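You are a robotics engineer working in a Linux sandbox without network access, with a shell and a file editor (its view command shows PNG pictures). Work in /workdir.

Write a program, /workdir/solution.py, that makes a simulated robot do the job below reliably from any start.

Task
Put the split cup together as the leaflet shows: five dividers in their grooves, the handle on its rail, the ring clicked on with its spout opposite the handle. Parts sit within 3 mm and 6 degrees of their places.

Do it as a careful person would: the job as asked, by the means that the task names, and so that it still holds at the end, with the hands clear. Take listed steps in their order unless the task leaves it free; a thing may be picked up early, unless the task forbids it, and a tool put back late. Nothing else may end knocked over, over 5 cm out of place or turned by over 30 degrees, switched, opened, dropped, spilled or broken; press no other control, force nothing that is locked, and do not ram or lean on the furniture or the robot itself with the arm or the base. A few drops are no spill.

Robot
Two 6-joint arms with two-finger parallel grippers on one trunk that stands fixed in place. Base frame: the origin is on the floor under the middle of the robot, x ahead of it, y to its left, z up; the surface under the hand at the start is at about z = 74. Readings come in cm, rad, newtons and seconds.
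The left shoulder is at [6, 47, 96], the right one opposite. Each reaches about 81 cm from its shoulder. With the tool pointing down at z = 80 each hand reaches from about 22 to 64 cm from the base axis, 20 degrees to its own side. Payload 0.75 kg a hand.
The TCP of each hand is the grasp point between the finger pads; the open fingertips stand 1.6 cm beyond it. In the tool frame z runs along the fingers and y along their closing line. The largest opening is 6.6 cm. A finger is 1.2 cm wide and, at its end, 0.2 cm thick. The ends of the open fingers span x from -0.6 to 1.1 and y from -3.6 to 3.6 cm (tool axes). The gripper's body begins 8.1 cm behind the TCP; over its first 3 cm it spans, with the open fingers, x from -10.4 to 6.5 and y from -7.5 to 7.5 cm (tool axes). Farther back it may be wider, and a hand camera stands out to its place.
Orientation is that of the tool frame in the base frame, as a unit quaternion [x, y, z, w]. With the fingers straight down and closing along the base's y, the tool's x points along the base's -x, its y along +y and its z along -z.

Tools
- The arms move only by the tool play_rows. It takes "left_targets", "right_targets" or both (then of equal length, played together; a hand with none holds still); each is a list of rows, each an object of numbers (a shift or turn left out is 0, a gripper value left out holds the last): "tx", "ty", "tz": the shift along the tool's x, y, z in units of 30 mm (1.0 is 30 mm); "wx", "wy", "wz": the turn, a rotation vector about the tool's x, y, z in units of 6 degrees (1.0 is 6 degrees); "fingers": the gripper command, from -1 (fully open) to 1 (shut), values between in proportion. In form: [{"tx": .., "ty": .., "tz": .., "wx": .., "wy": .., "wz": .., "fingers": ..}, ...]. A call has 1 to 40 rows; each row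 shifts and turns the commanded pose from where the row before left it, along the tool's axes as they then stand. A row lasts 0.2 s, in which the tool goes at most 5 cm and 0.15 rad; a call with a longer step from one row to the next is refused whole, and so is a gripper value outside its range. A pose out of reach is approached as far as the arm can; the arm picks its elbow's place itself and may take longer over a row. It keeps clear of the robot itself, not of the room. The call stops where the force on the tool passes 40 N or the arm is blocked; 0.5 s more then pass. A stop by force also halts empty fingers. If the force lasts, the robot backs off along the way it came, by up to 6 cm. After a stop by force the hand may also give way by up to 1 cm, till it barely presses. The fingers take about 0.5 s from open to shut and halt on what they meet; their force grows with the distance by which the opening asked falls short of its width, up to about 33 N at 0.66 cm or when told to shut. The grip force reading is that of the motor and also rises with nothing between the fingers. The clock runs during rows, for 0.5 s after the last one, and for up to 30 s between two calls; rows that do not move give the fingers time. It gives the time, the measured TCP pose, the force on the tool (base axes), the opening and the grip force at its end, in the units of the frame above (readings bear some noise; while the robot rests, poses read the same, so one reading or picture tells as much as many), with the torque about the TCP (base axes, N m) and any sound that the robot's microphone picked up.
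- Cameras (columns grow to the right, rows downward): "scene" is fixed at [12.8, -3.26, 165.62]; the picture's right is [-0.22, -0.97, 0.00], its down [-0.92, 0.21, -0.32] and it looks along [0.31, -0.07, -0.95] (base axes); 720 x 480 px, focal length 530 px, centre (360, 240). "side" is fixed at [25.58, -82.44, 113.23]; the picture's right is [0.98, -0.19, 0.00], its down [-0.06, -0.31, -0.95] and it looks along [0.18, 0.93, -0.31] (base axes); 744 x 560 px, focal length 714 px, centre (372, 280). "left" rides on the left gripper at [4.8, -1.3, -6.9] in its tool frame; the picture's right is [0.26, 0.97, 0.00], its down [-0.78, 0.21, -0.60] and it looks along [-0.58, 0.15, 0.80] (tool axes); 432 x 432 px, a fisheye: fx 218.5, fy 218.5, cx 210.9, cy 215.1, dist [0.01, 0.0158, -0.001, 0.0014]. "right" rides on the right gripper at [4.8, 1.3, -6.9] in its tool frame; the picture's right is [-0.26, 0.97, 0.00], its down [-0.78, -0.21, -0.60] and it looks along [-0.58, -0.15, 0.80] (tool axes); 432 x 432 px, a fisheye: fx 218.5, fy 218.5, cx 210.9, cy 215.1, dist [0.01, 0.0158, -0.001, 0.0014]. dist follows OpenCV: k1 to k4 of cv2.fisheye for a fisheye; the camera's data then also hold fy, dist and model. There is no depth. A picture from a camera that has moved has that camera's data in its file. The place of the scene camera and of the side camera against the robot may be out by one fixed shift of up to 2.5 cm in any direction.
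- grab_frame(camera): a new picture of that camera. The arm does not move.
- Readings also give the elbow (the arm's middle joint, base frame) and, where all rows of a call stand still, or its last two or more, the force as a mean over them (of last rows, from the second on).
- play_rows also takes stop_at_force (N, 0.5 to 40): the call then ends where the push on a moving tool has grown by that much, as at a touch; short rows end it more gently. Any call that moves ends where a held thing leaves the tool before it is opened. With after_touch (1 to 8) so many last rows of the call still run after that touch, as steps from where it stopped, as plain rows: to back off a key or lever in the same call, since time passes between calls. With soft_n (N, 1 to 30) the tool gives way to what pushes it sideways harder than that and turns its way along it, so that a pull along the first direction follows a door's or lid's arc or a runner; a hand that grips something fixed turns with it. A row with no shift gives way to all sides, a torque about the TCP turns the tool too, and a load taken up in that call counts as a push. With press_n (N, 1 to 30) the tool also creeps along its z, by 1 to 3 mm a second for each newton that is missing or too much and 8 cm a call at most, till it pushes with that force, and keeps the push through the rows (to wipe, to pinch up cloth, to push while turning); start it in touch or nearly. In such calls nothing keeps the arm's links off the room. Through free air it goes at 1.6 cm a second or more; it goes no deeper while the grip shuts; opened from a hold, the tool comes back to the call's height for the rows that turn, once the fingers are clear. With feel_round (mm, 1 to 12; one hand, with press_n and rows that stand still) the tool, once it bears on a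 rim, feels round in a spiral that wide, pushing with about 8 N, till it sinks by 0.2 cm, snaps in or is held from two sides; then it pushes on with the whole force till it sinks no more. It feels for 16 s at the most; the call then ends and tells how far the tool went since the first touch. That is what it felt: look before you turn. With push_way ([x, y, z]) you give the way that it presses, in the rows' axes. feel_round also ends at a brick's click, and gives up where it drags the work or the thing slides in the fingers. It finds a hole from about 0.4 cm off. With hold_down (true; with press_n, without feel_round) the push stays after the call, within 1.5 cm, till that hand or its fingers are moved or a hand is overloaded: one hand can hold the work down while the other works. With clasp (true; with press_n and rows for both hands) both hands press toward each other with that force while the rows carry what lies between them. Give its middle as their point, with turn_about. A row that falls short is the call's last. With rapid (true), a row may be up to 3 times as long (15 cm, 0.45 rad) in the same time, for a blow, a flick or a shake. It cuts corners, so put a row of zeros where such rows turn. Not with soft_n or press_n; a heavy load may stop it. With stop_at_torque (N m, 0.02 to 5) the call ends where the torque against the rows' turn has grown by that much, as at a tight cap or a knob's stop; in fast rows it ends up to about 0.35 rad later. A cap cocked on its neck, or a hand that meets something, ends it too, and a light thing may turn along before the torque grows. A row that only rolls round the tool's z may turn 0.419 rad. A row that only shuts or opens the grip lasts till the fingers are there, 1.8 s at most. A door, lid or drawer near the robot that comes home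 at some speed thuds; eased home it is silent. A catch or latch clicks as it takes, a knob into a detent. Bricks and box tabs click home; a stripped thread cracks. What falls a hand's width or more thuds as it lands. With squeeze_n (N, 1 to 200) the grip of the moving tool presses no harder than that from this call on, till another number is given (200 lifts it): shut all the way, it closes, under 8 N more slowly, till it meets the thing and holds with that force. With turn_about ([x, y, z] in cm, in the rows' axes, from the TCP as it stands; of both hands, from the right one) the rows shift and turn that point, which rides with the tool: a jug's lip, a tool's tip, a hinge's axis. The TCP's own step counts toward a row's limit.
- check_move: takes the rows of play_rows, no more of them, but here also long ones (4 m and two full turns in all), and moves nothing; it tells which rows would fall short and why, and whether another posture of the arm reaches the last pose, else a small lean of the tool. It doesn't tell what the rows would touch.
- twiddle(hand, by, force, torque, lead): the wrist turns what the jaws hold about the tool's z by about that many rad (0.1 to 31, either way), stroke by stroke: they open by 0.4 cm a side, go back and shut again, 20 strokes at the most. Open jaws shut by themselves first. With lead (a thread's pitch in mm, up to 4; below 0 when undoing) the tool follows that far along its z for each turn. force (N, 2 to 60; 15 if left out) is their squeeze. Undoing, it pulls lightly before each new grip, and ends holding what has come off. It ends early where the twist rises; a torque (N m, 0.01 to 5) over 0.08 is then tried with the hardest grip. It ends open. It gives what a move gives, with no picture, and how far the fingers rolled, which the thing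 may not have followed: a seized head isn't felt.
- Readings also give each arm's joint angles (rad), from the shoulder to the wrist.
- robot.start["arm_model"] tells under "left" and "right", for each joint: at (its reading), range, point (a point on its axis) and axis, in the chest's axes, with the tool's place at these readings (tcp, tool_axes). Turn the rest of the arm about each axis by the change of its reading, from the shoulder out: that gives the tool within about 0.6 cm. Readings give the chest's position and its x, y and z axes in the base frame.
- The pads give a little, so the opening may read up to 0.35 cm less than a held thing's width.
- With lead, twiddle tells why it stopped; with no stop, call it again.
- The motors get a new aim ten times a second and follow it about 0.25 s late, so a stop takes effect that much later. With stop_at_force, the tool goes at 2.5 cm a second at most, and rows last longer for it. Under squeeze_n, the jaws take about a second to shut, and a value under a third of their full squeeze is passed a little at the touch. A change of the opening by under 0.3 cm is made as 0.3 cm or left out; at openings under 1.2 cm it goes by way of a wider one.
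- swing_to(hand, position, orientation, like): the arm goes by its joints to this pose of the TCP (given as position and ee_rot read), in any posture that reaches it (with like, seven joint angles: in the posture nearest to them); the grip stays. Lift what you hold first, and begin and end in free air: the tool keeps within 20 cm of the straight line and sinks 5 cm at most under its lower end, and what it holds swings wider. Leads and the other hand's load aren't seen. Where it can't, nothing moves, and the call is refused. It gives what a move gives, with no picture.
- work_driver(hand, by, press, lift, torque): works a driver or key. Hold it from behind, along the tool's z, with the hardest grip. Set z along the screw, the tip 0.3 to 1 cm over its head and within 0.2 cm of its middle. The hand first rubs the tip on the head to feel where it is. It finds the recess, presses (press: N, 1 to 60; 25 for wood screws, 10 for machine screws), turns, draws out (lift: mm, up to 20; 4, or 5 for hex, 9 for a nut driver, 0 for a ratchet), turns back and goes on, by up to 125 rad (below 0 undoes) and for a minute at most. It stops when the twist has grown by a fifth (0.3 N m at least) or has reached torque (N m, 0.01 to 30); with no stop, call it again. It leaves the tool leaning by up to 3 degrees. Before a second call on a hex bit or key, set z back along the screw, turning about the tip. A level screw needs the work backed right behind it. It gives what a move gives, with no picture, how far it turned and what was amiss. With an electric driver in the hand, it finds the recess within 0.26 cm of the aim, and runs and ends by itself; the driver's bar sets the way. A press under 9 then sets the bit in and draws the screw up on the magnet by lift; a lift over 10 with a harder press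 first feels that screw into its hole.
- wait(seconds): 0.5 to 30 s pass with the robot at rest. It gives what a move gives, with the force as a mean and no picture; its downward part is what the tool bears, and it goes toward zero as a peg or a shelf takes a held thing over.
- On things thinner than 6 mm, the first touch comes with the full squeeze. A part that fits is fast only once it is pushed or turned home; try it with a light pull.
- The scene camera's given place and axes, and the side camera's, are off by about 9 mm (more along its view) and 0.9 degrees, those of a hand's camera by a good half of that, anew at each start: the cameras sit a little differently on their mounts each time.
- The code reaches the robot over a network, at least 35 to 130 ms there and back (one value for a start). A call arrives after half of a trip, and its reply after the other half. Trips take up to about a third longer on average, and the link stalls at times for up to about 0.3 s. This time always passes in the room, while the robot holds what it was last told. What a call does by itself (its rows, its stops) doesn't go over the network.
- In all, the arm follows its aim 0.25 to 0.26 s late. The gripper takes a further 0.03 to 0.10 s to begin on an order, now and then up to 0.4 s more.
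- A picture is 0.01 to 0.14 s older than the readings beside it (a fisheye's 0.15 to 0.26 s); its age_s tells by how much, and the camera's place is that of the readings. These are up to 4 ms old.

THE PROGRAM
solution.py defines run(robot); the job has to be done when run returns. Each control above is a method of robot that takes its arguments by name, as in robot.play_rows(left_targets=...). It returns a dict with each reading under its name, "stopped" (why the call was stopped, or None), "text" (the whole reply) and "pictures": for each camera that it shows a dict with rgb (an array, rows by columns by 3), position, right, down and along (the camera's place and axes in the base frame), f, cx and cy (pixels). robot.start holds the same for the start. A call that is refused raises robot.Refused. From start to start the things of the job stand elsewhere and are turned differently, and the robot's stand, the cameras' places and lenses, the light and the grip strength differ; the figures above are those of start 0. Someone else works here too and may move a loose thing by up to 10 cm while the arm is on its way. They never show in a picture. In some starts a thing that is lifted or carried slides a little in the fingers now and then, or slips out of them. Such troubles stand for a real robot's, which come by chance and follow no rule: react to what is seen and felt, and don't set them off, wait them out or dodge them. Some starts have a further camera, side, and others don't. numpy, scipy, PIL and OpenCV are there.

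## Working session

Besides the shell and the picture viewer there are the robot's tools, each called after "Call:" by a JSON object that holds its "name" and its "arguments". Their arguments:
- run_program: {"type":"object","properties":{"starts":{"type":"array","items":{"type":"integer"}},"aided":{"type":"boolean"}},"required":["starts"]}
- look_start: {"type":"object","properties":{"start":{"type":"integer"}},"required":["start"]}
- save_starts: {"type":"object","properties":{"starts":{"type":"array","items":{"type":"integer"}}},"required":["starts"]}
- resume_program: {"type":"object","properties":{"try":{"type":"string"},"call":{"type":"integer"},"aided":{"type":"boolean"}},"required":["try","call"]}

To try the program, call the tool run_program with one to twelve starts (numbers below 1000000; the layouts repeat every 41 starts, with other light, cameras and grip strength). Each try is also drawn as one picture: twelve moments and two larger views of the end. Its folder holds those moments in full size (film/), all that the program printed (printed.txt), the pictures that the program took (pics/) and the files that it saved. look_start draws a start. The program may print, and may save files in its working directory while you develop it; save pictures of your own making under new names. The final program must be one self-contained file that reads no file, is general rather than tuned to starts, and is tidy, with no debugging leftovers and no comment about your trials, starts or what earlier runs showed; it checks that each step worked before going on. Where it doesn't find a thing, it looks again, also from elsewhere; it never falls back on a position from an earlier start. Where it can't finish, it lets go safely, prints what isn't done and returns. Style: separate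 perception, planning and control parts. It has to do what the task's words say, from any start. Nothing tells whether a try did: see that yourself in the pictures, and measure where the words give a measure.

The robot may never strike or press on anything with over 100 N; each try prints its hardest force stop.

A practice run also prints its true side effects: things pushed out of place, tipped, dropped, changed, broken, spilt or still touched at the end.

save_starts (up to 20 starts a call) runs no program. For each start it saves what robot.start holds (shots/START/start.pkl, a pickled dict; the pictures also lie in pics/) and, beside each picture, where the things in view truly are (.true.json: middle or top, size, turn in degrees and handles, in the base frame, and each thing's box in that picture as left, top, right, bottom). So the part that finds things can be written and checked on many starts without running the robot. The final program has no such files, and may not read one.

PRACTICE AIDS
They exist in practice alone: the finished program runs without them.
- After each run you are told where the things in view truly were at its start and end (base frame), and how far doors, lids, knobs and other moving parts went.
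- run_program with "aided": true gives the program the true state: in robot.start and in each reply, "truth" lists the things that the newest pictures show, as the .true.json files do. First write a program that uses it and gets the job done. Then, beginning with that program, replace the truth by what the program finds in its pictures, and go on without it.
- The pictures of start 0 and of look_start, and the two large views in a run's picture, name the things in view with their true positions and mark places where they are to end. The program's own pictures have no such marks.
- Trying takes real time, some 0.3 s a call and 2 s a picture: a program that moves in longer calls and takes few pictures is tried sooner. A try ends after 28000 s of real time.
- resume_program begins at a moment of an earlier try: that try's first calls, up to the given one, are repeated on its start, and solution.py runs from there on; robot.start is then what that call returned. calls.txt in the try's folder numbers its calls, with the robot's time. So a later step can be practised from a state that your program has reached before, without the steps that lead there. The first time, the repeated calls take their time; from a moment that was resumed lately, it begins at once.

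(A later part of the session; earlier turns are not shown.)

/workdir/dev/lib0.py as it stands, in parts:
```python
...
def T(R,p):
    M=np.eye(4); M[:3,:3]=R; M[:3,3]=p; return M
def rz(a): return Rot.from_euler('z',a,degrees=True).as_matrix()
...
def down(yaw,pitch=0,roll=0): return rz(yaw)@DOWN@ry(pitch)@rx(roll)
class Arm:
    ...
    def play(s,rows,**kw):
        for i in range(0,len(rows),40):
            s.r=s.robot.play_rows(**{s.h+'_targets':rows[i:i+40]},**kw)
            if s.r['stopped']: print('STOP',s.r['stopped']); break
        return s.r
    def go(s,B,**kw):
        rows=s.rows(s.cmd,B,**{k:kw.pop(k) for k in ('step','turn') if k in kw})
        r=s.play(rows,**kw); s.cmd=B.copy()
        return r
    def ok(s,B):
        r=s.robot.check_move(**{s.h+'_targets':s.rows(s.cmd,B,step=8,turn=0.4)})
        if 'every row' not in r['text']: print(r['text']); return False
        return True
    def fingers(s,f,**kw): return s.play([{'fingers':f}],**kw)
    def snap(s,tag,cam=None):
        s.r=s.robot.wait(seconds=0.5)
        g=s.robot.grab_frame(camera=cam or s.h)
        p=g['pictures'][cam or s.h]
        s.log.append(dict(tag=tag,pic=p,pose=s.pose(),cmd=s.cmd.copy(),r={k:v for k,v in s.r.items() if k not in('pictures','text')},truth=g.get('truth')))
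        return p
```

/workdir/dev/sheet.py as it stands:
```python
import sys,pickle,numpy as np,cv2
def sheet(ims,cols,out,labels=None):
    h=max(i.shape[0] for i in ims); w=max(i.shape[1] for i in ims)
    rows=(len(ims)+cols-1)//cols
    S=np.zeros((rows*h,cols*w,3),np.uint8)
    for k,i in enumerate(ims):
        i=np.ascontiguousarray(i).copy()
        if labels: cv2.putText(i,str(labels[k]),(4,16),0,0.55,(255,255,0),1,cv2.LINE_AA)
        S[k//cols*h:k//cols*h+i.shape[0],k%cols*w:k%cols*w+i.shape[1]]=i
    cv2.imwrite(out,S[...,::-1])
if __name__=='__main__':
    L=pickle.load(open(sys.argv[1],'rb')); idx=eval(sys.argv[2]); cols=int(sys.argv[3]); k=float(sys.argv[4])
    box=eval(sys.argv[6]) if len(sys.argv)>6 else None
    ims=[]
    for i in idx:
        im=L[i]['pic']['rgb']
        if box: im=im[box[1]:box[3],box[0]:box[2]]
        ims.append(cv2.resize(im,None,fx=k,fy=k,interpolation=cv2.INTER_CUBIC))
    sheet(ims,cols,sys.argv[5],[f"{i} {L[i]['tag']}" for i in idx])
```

View /workdir/view/a.png

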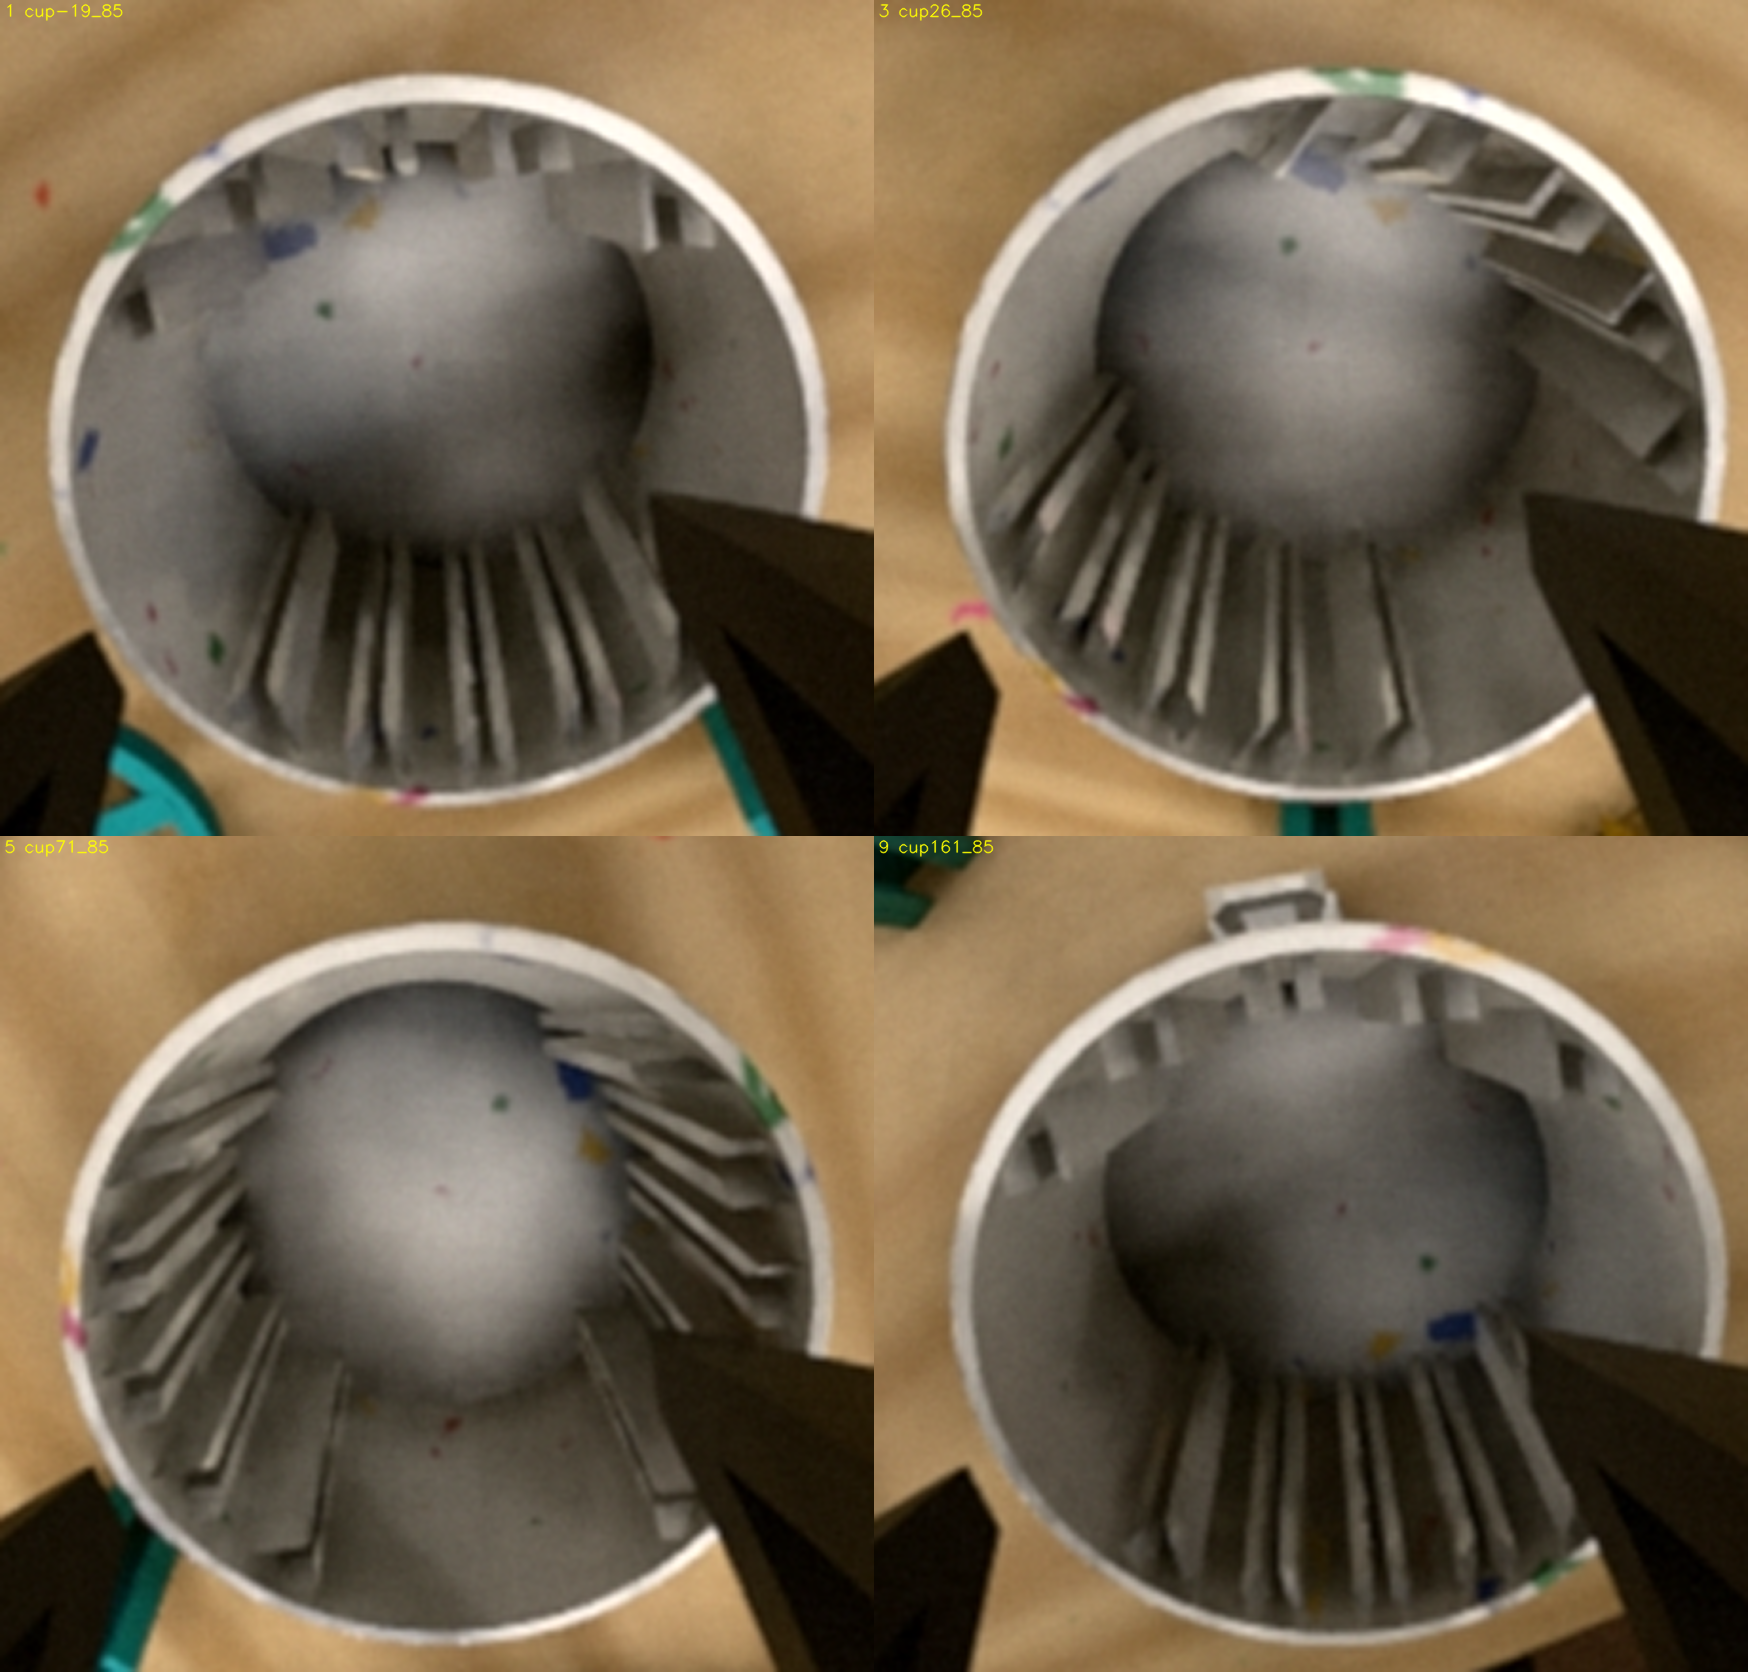

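View /workdir/view/b.png

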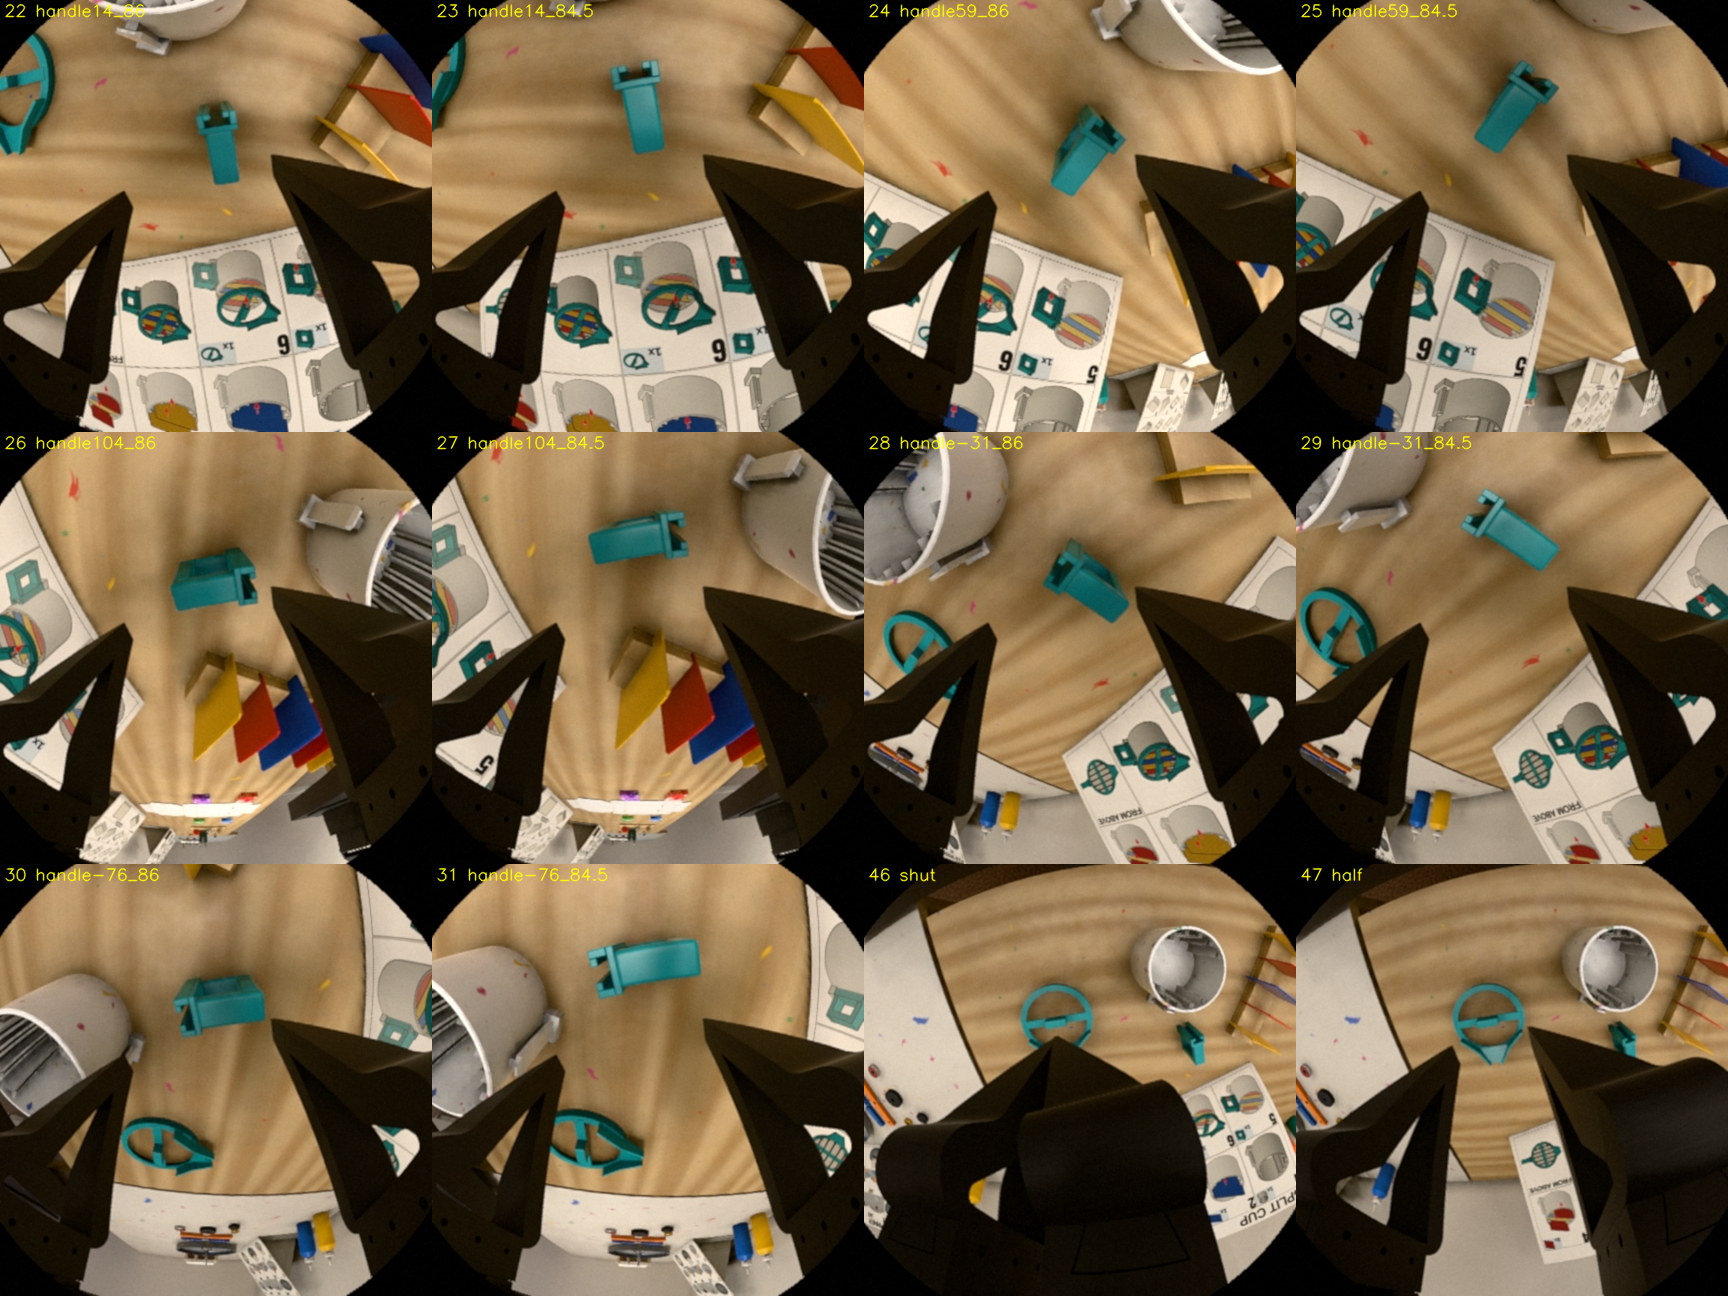

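View /workdir/view/c.png

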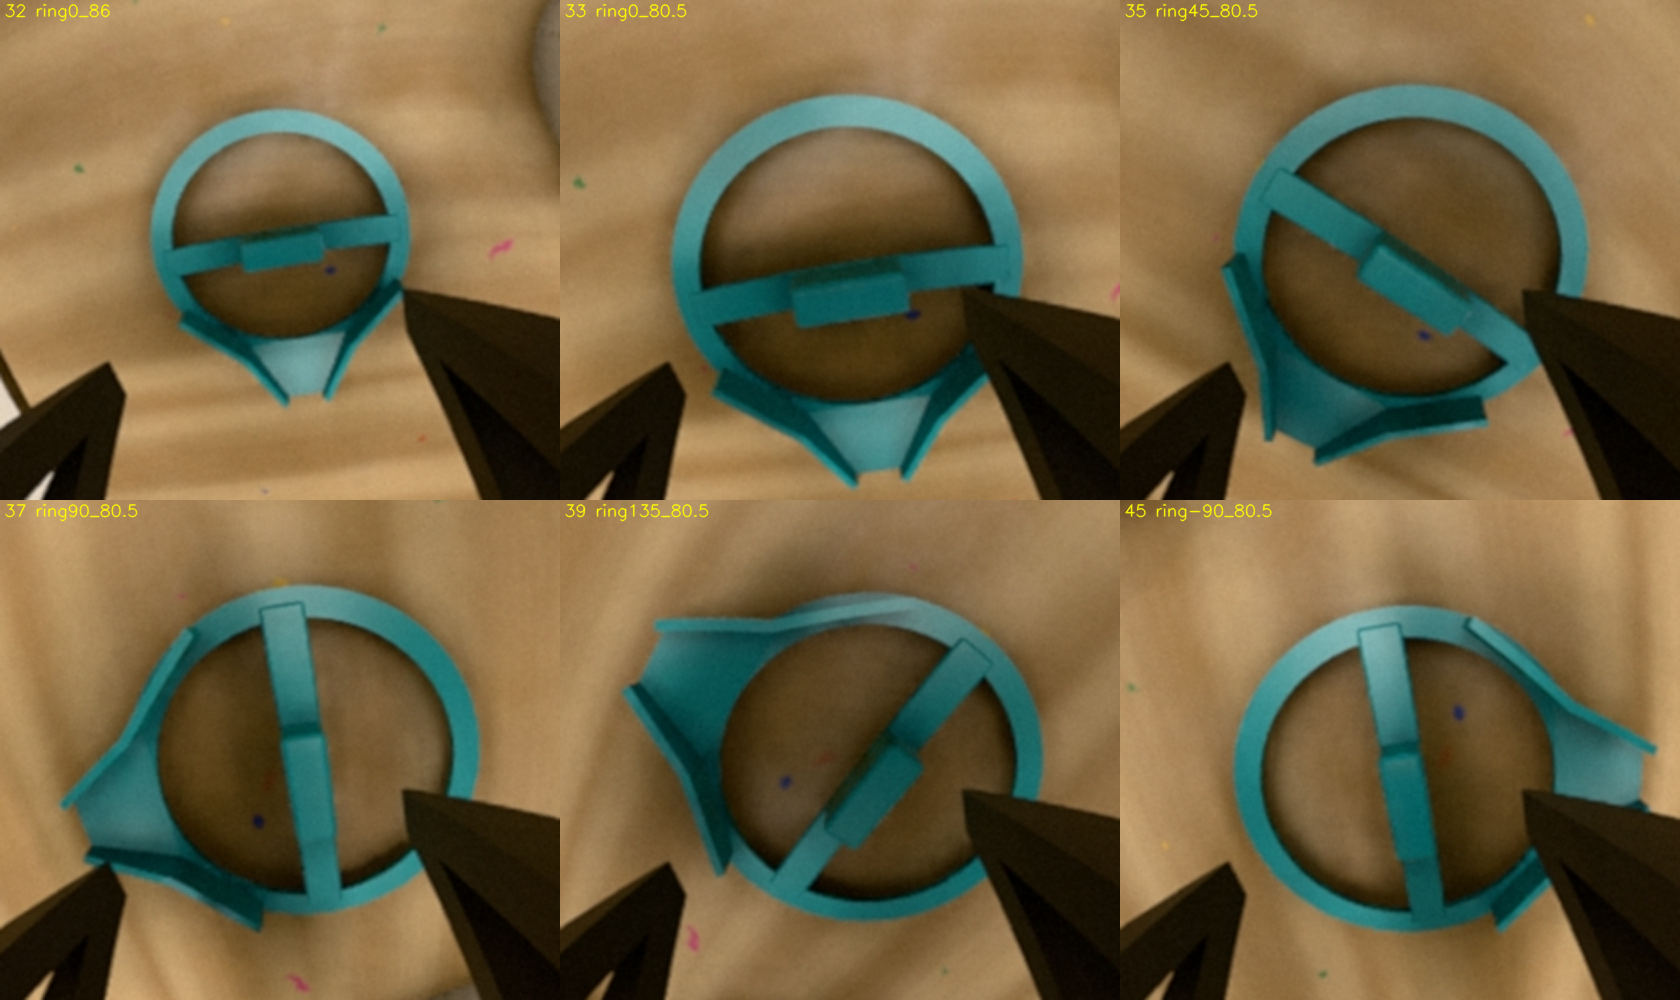

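```bash
cd /workdir; python3 - <<'E'
import sys; sys.path.insert(0,'dev')
from sheet import sheet
import pickle,cv2
S=[pickle.load(open(f'shots/{s}/start.pkl','rb')) for s in range(40)]
sheet([cv2.resize(S[s]['pictures']['scene']['rgb'],None,fx=.6,fy=.6,interpolation=cv2.INTER_AREA) for s in range(1,25)],4,'view/a.png',list(range(1,25)))
sheet([cv2.resize(S[s]['pictures']['left']['rgb'],None,fx=.66,fy=.66,interpolation=cv2.INTER_AREA) for s in range(1,25)],6,'view/b.png',list(range(1,25)))
import numpy as np
from scipy.spatial.transform import Rotation as Rot
for s in range(8):
    for h in('left','right'):
        p=S[s]['pictures'][h]; R=Rot.from_quat(S[s][h+'_ee_rot']).as_matrix()
        print(s,h,p['f'],p['fy'],p['cx'],p['cy'],p['dist'],p['rgb'].shape,np.round(R.T@(p['position']-S[s][h+'_position']),2),np.round(R.T@p['along'],3),np.round(R.T@p['right'],3))
E
```

```text
0 left 218.5 218.5 210.9 215.1 [ 0.01    0.0158 -0.001   0.0014] (432, 432, 3) [ 4.88 -1.22 -6.94] [-0.578  0.154  0.801] [ 0.256  0.967 -0.001]
0 right 218.5 218.5 210.9 215.1 [ 0.01    0.0158 -0.001   0.0014] (432, 432, 3) [ 4.85  1.36 -6.92] [-0.578 -0.154  0.801] [-0.258  0.966 -0.   ]
1 left 218.5 218.5 210.9 215.1 [ 0.01    0.0158 -0.001   0.0014] (432, 432, 3) [ 4.8  -1.41 -6.95] [-0.577  0.152  0.802] [0.256 0.967 0.001]
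1 right 218.5 218.5 210.9 215.1 [ 0.01    0.0158 -0.001   0.0014] (432, 432, 3) [ 4.87  1.14 -6.94] [-0.576 -0.154  0.803] [-0.257  0.966  0.   ]
2 left 218.5 218.5 210.9 215.1 [ 0.01    0.0158 -0.001   0.0014] (432, 432, 3) [ 4.89 -1.28 -6.96] [-0.577  0.152  0.803] [ 0.255  0.967 -0.   ]
2 right 218.5 218.5 210.9 215.1 [ 0.01    0.0158 -0.001   0.0014] (432, 432, 3) [ 4.89  1.3  -6.95] [-0.577 -0.153  0.803] [-0.257  0.966 -0.   ]
3 left 218.5 218.5 210.9 215.1 [ 0.01    0.0158 -0.001   0.0014] (432, 432, 3) [ 4.7  -1.33 -6.95] [-0.577  0.152  0.802] [0.257 0.967 0.002]
3 right 218.5 218.5 210.9 215.1 [ 0.01    0.0158 -0.001   0.0014] (432, 432, 3) [ 4.69  1.15 -6.96] [-0.576 -0.153  0.803] [-0.256  0.967  0.   ]
4 left 218.5 218.5 210.9 215.1 [ 0.01    0.0158 -0.001   0.0014] (432, 432, 3) [ 4.86 -1.14 -6.94] [-0.577  0.151  0.803] [0.256 0.967 0.002]
4 right 218.5 218.5 210.9 215.1 [ 0.01    0.0158 -0.001   0.0014] (432, 432, 3) [ 4.81  1.41 -6.93] [-0.576 -0.155  0.803] [-0.257  0.966  0.002]
5 left 218.5 218.5 210.9 215.1 [ 0.01    0.0158 -0.001   0.0014] (432, 432, 3) [ 4.75 -1.38 -6.93] [-0.578  0.153  0.802] [ 0.255  0.967 -0.   ]
5 right 218.5 218.5 210.9 215.1 [ 0.01    0.0158 -0.001   0.0014] (432, 432, 3) [ 4.77  1.14 -6.95] [-0.576 -0.152  0.803] [-0.257  0.966 -0.001]
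6 left 218.5 218.5 210.9 215.1 [ 0.01    0.0158 -0.001   0.0014] (432, 432, 3) [ 4.67 -1.37 -6.93] [-0.575  0.152  0.804] [ 0.255  0.967 -0.   ]
6 right 218.5 218.5 210.9 215.1 [ 0.01    0.0158 -0.001   0.0014] (432, 432, 3) [ 4.68  1.13 -6.96] [-0.576 -0.154  0.803] [-0.258  0.966 -0.   ]
7 left 218.5 218.5 210.9 215.1 [ 0.01    0.0158 -0.001   0.0014] (432, 432, 3) [ 4.86 -1.38 -6.95] [-0.578  0.154  0.801] [ 0.256  0.967 -0.   ]
7 right 218.5 218.5 210.9 215.1 [ 0.01    0.0158 -0.001   0.0014] (432, 432, 3) [ 4.88  1.17 -6.94] [-0.578 -0.152  0.802] [-0.256  0.967 -0.001]
```

View /workdir/view/a.png

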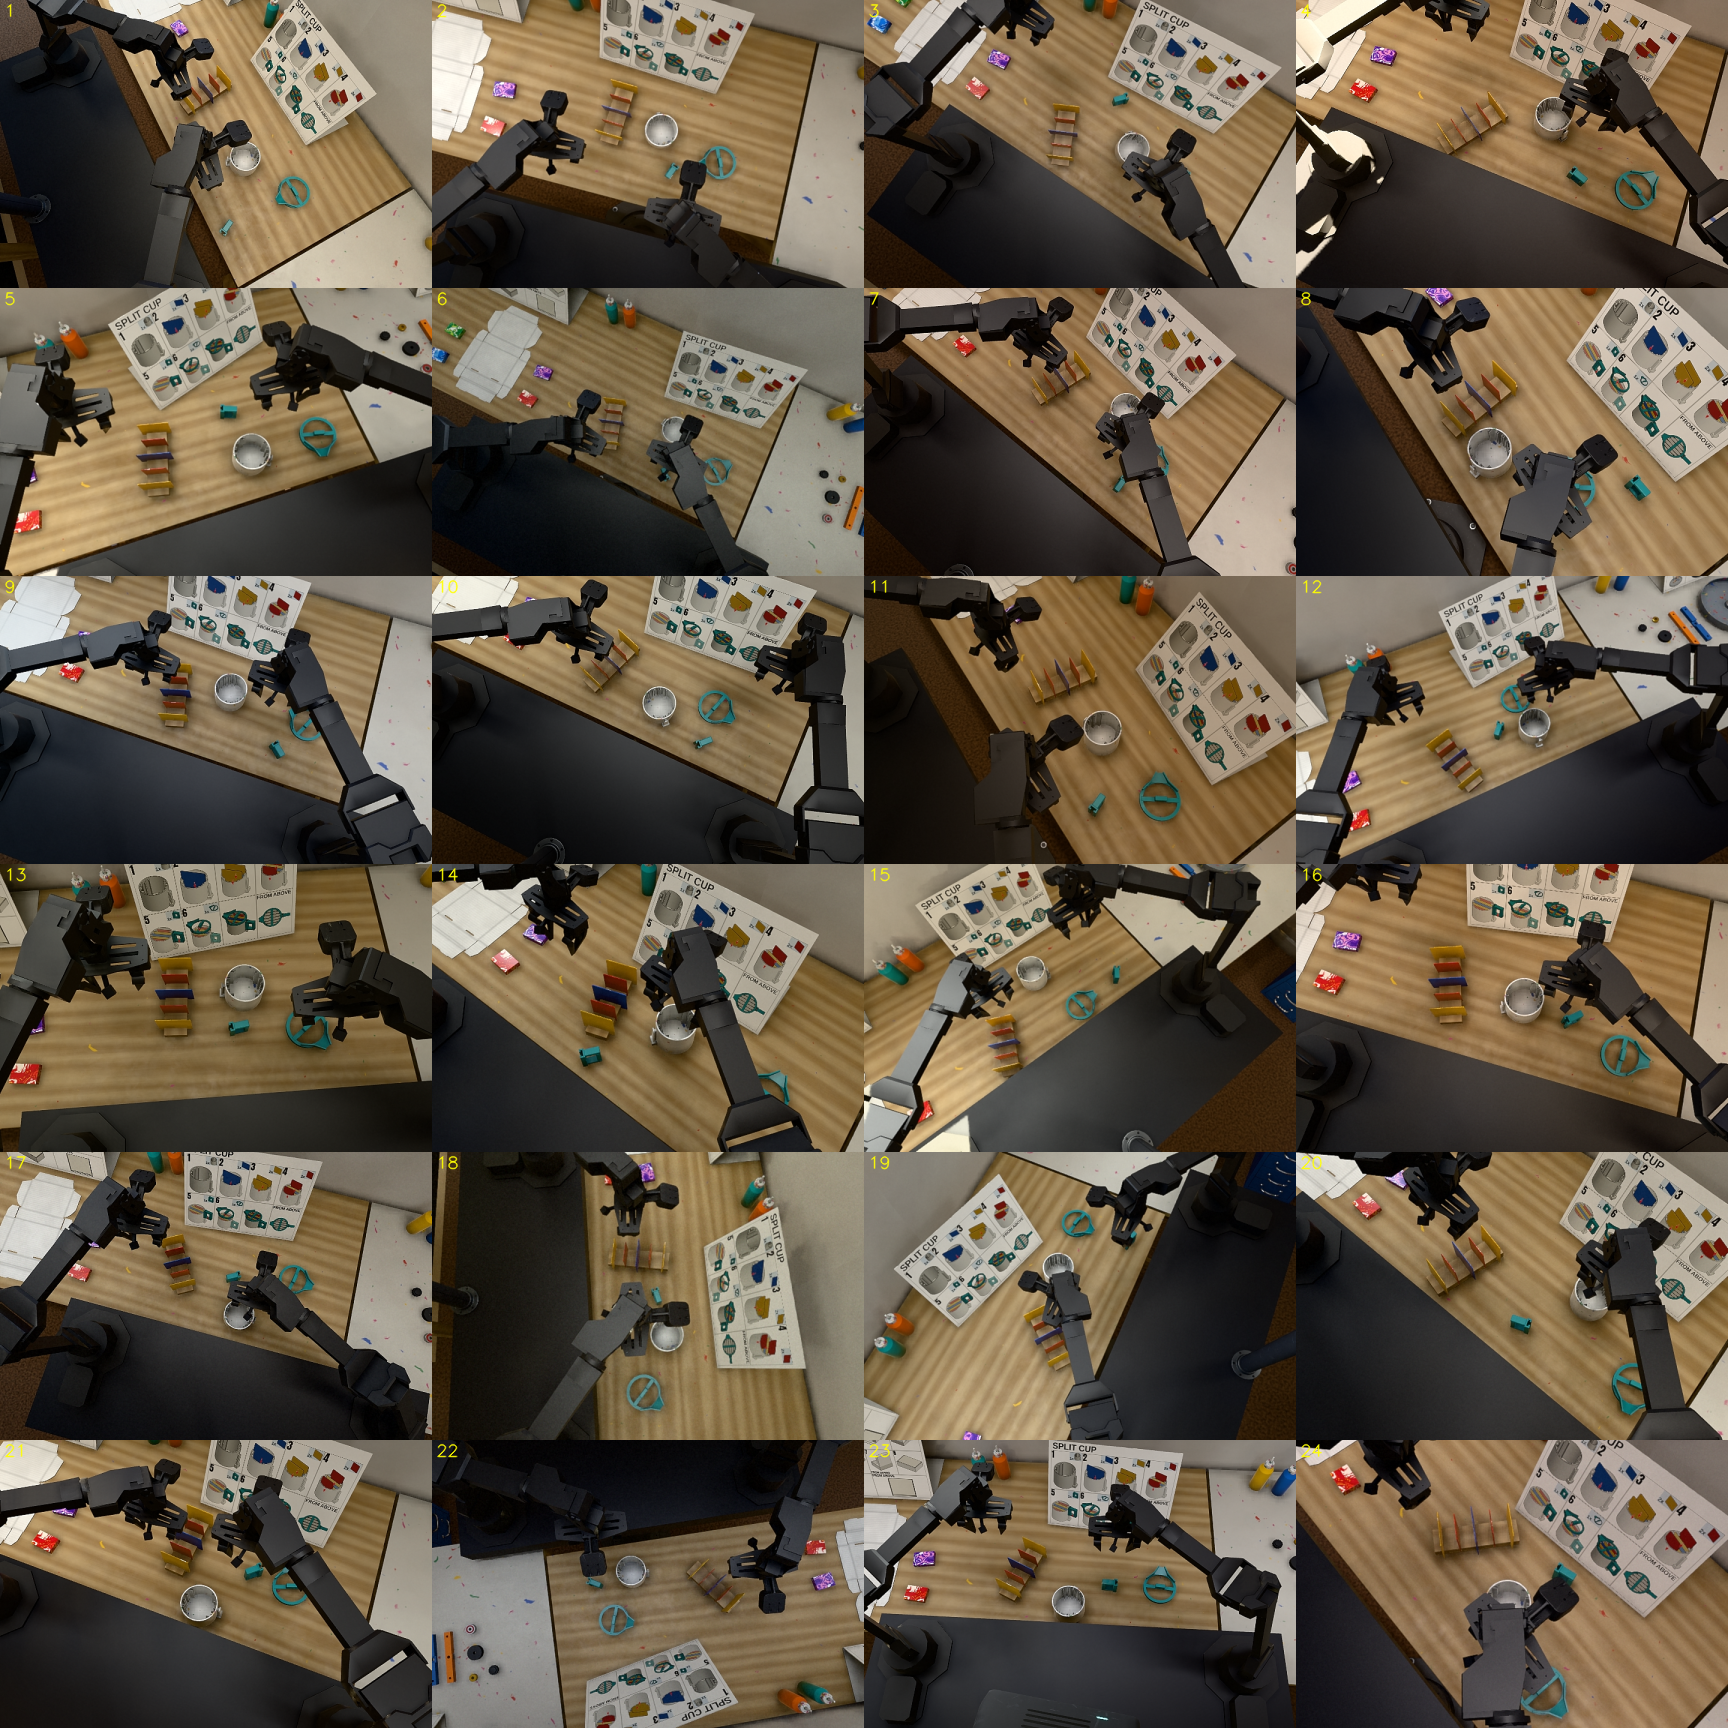

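View /workdir/view/b.png

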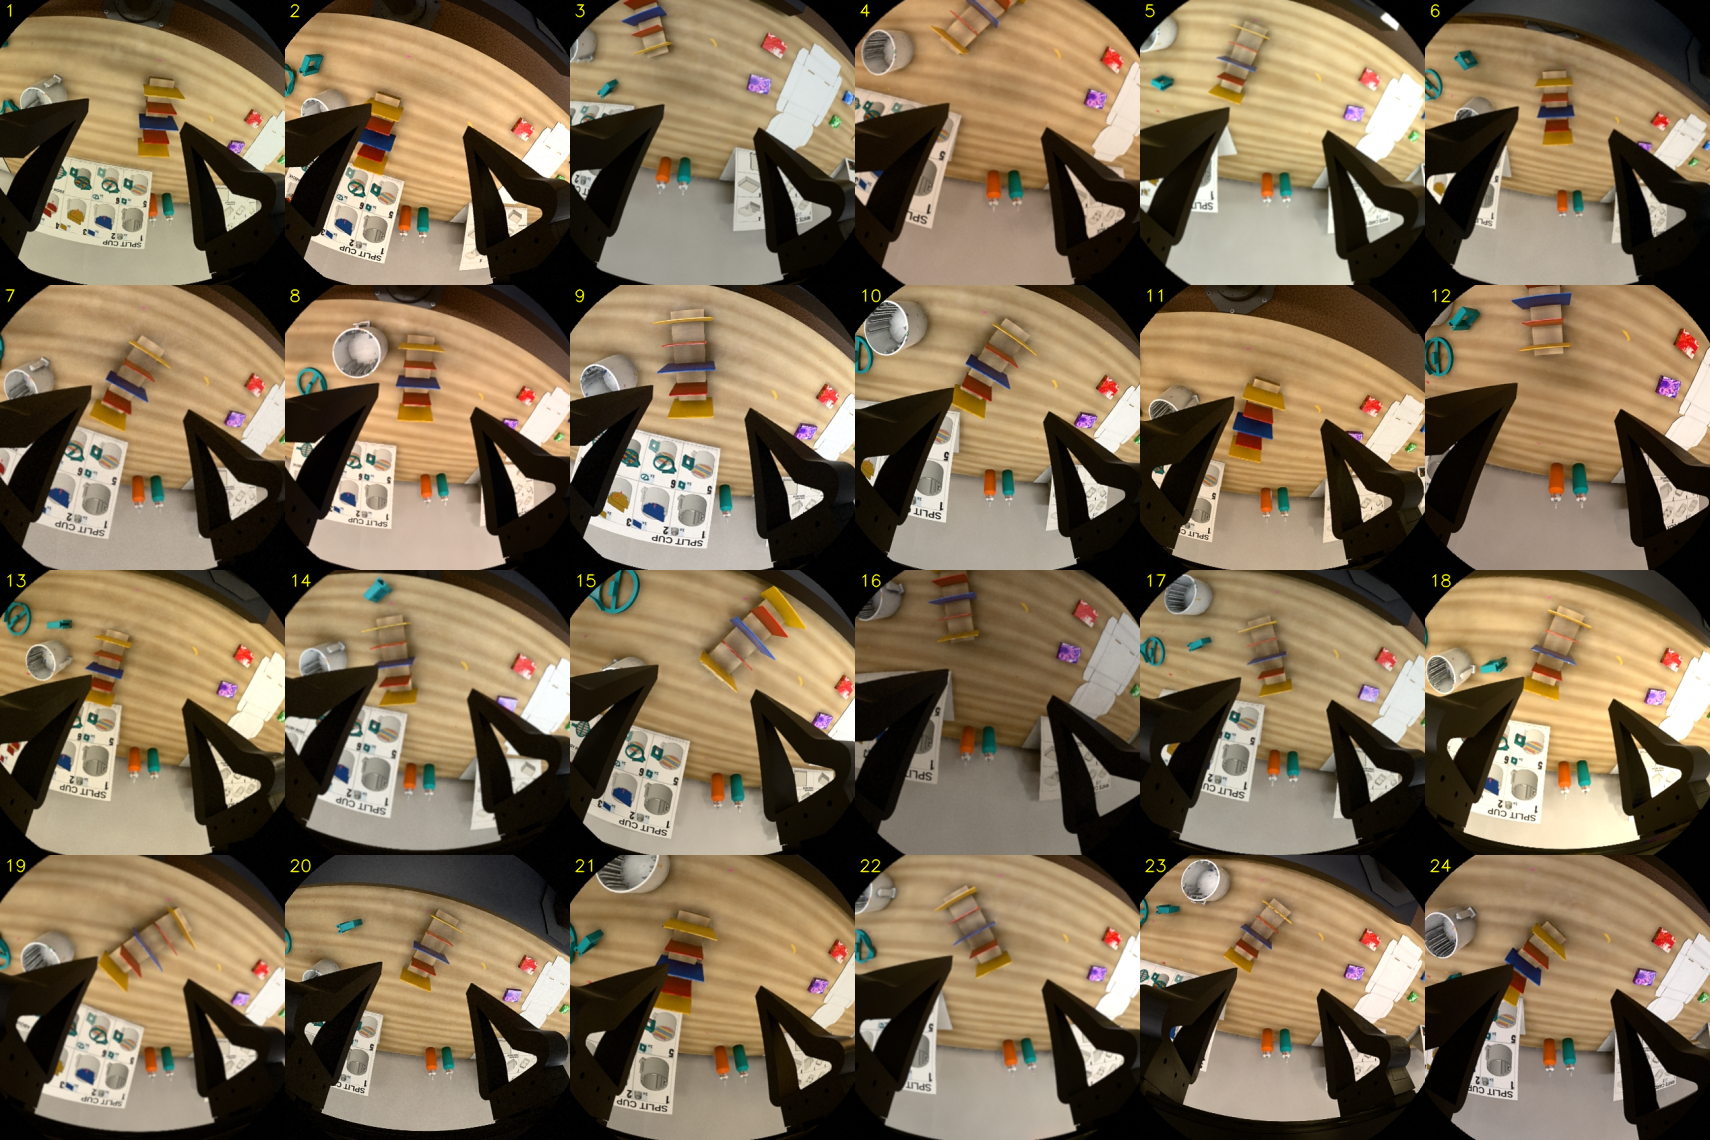

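```bash
cd /workdir; cat > solution.py <<'E'
import sys; sys.path.insert(0,'/workdir/dev')
from lib0 import *
def campose(h,p,yaw,pitch,roll=0):
    R=down(yaw,pitch,roll); c=np.array([4.8,1.3 if h=='right' else -1.3,-6.9])
    return T(R,np.array(p)-R@c)
def run(robot):
    R=Arm(robot,'right'); L=Arm(robot,'left')
    # fingers over bare table
    L.go(T(down(-90,-20),[36,36,88]))
    for f in (-1,-.5,0,.5,1,0,-1):
        L.fingers(f); L.snap(f'Lf{f}')
    rack=np.array([38.5,7.7,0])
    for yaw,pitch in ((-112,0),(-112,15),(-67,0),(-22,10),(-157,0)):
        B=T(down(yaw,pitch),rack+[0,0,88]); print(B[:3,2])
        if L.ok(B): L.go(B); L.snap(f'rack{yaw}_{pitch}')
    L.go(T(down(0),[28,38,105]))
    cup=np.array([35.2-0.65*np.cos(np.radians(-19)),-11.7-0.65*np.sin(np.radians(-19)),0])
    def at(x,y,z): return cup+rz(-19)@[x,y,0]+[0,0,z]
    R.go(T(down(0),[35,-15,97]))
    # camera close over the cup, tool leaning so that the fingers stay high
    for yaw,pitch,p in ((-19,45,(-1.5,0,88.5)),(-19,45,(1,0,88.5)),(-19,45,(4.3,0,88.5)),(-19,45,(6.3,0,88.5)),(26,45,(5.6,-1.0,88.5)),(71,45,(5.6,0,88.5)),(71,45,(5.6,-3,88.5)),(71,45,(2,-3,88.5)),(71,45,(0,0,88.5)),(71,45,(-4.3,0,88.5))):
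        B=campose('right',at(*p),yaw,pitch); print(B[:3,3],B[:3,2])
        if B[2,3]>86 and R.ok(B): R.go(B); R.snap(f'c{yaw}_{p}')
    R.go(T(down(0),[35,-15,97]))
    pickle.dump(L.log+R.log,open('log.pkl','wb'))
E
python3 -c "
import sys; sys.path.insert(0,'dev')
from lib0 import *
print(down(0,20))"
```

```text
[[-0.93969262  0.         -0.34202014]
 [ 0.          1.          0.        ]
 [ 0.34202014  0.         -0.93969262]]
```

```bash
cd /workdir; cat > solution.py <<'E'
import sys; sys.path.insert(0,'/workdir/dev')
from lib0 import *
def run(robot):
    R=Arm(robot,'right'); L=Arm(robot,'left')
    L.go(T(down(-90,20),[36,36,88]))
    for f in (-1,-.5,0,.5,1,0,-1):
        L.fingers(f); L.snap(f'Lf{f}')
    rack=np.array([38.5,7.7,0])
    for yaw,pitch in ((-112,0),(-112,-15),(-67,0),(-22,-10),(-157,0)):
        B=T(down(yaw,pitch),rack+[0,0,87])
        if L.ok(B): L.go(B); L.snap(f'rack{yaw}_{pitch}')
    L.go(T(down(0),[28,38,105]))
    cup=np.array([35.2-0.65*np.cos(np.radians(-19)),-11.7-0.65*np.sin(np.radians(-19)),0])
    def at(x,y,z): return cup+rz(-19)@[x,y,0]+[0,0,z]
    R.go(T(down(0),[35,-15,97]))
    for yaw,pitch,p in ((0,0,(10,-1.3,81)),(0,0,(11.5,-1.3,81)),(-90,0,(5.6,-8,81)),(-90,0,(8,-6,81)),(-90,0,(0,-9,81)),(180,0,(-9,1.3,81)),(180,0,(0,0,81)),(180,-25,(0,0,84)),(0,0,(0,0,81)),(0,-25,(0,0,84))):
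        B=T(down(yaw-19,pitch),at(*p)); U=B.copy(); U[2,3]=89
        if R.ok(U) and R.ok(B):
            R.go(U); R.go(B,stop_at_force=20); R.snap(f'c{yaw}_{p}'); R.go(U)
    R.go(T(down(0,20),[30,-35,90]))
    for f in (-1,-.5,0,.5,1,0,-1):
        R.fingers(f); R.snap(f'Rf{f}')
    # move the cup by its wall
    G=T(down(-19),at(0,-4.95,82.3)); U=G.copy(); U[2,3]=89
    R.go(U); R.fingers(0); R.go(G); R.snap('pregrip'); r=R.fingers(1); r=R.play([{},{}]); print(r['text']); R.snap('grip')
    R.go(U); R.snap('lift'); R.snap('lift','side')
    G2=T(down(-60),[27,-14,82.3]); U2=G2.copy(); U2[2,3]=89
    R.go(U2); R.snap('carried'); R.snap('carried','side'); R.go(G2); R.snap('down'); R.fingers(0); R.go(U2); R.snap('after')
    pickle.dump(L.log+R.log,open('log.pkl','wb'))
E
```

```text
(no output)
```

Call:
{"name": "run_program", "arguments": {"starts": [0], "aided": true}}

```text
start 0: the program ran to its end; ended at 138 s after 144 calls; force stops 0; side effects: none; picture: runs/005_start0/film.png
truly, at the start (base frame, cm): split cup middle [35.2, -11.7, 78.2], turned -19.0 degrees; blue divider middle [38.4, 7.7, 78.5], turned -112.0 degrees; yellow divider middle [46.3, 4.4, 78.5], turned -112.0 degrees; yellow divider middle [30.8, 10.8, 78.5], turned -112.0 degrees; red divider middle [34.5, 9.3, 78.5], turned -112.0 degrees; red divider middle [42.3, 6.1, 78.5], turned -112.0 degrees; cup handle middle [47.2, -7.8, 76.9], turned 14.0 degrees; spout ring middle [42.1, -28.7, 75.3], turned 179.0 degrees; divider rack middle [38.5, 7.7, 75.1], turned -112.0 degrees; split cup leaflet middle [70.7, -7.2, 87.3], turned -70.0 degrees
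truly, at the end (base frame, cm): split cup middle [31.6, -11.5, 78.2], turned -62.0 degrees; blue divider middle [38.4, 7.7, 78.5], turned -112.0 degrees; yellow divider middle [46.3, 4.4, 78.5], turned -112.0 degrees; yellow divider middle [30.8, 10.8, 78.5], turned -112.0 degrees; red divider middle [34.5, 9.3, 78.5], turned -112.0 degrees; red divider middle [42.3, 6.1, 78.5], turned -112.0 degrees; cup handle middle [47.2, -7.8, 76.9], turned 14.0 degrees; spout ring middle [42.1, -28.7, 75.3], turned 179.0 degrees; divider rack middle [38.5, 7.7, 75.1], turned -112.0 degrees; red painting middle [32.6, 55.0, 74.8], turned -96.0 degrees; purple painting middle [45.6, 55.0, 74.8], turned -82.0 degrees; split cup leaflet middle [70.7, -7.2, 87.3], turned -70.0 degrees
right hand would fall short: row 1, 2, 3, 4 (row 1: joint 6 at its end (1 is at the shoulder); short by 0.9 cm and 0.105 rad; another posture of the arm reaches the last pose)
right hand would fall short: row 1, 2, 3, 4 (row 1: joint 6 at its end (1 is at the shoulder); short by 0.4 cm and 0.07 rad; another posture of the arm reaches the last pose)
right hand would fall short: row 2, 3, 4, 5 (row 2: joint 6 at its end (1 is at the shoulder); short by 1.5 cm and 0.227 rad; another posture of the arm reaches the last pose)
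t: 123.8
left_position: [27.81, 38.06, 104.78]
left_ee_rot: [0.003, 1.0, -0.008, -0.001]
left_ft_force: [0.7, -0.6, -0.4]
left_mean force: [0.15, 0.02, 0.3]
left_wrist_torque: [-0.02, -0.01, -0.01]
left_finger_gap: 6.6
left_grasp_force: 0.1
left_joint angles: [0.377, -0.41, 0.0, 2.019, 0.014, 1.529, 0.37]
left_elbow: [-0.02, 49.39, 125.89]
right_position: [33.38, -16.01, 82.83]
right_ee_rot: [0.166, 0.986, 0.005, 0.006]
right_ft_force: [0.0, 0.2, 5.4]
right_mean force: [0.43, 0.19, 5.11]
right_wrist_torque: [-0.06, 0.12, 0.02]
right_finger_gap: 0.26
right_grasp_force: 33.4
right_joint angles: [0.85, 0.408, 0.0, 1.822, -0.007, 0.897, 1.187]
right_elbow: [17.49, -33.99, 121.19]
right joints allow a turn about the tool's z of: [1.745, -4.189]
chest position: [-0.01, -0.01, 95.99]
chest axes: [[1.0, 0.0, 0.0001], [0.0, 1.0, 0.0], [-0.0001, 0.0, 1.0]]
```

```bash
cd /workdir; python3 -c "
import pickle
L=pickle.load(open('runs/005_start0/log.pkl','rb')); print([(i,l['tag']) for i,l in enumerate(L)])"
python3 dev/sheet.py runs/005_start0/log.pkl "[1,3,4,8,9,10,12,13,14,15,16,17,18,27,28,32]" 4 1 view/a.png
```

```text
[(0, 'Lf-1'), (1, 'Lf-0.5'), (2, 'Lf0'), (3, 'Lf0.5'), (4, 'Lf1'), (5, 'Lf0'), (6, 'Lf-1'), (7, 'rack-112_0'), (8, 'rack-112_-15'), (9, 'rack-67_0'), (10, 'rack-22_-10'), (11, 'rack-157_0'), (12, 'c0_(10, -1.3, 81)'), (13, 'c0_(11.5, -1.3, 81)'), (14, 'c-90_(5.6, -8, 81)'), (15, 'c-90_(8, -6, 81)'), (16, 'c-90_(0, -9, 81)'), (17, 'c0_(0, 0, 81)'), (18, 'c0_(0, 0, 84)'), (19, 'Rf-1'), (20, 'Rf-0.5'), (21, 'Rf0'), (22, 'Rf0.5'), (23, 'Rf1'), (24, 'Rf0'), (25, 'Rf-1'), (26, 'pregrip'), (27, 'grip'), (28, 'lift'), (29, 'lift'), (30, 'carried'), (31, 'carried'), (32, 'down'), (33, 'after')]
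```

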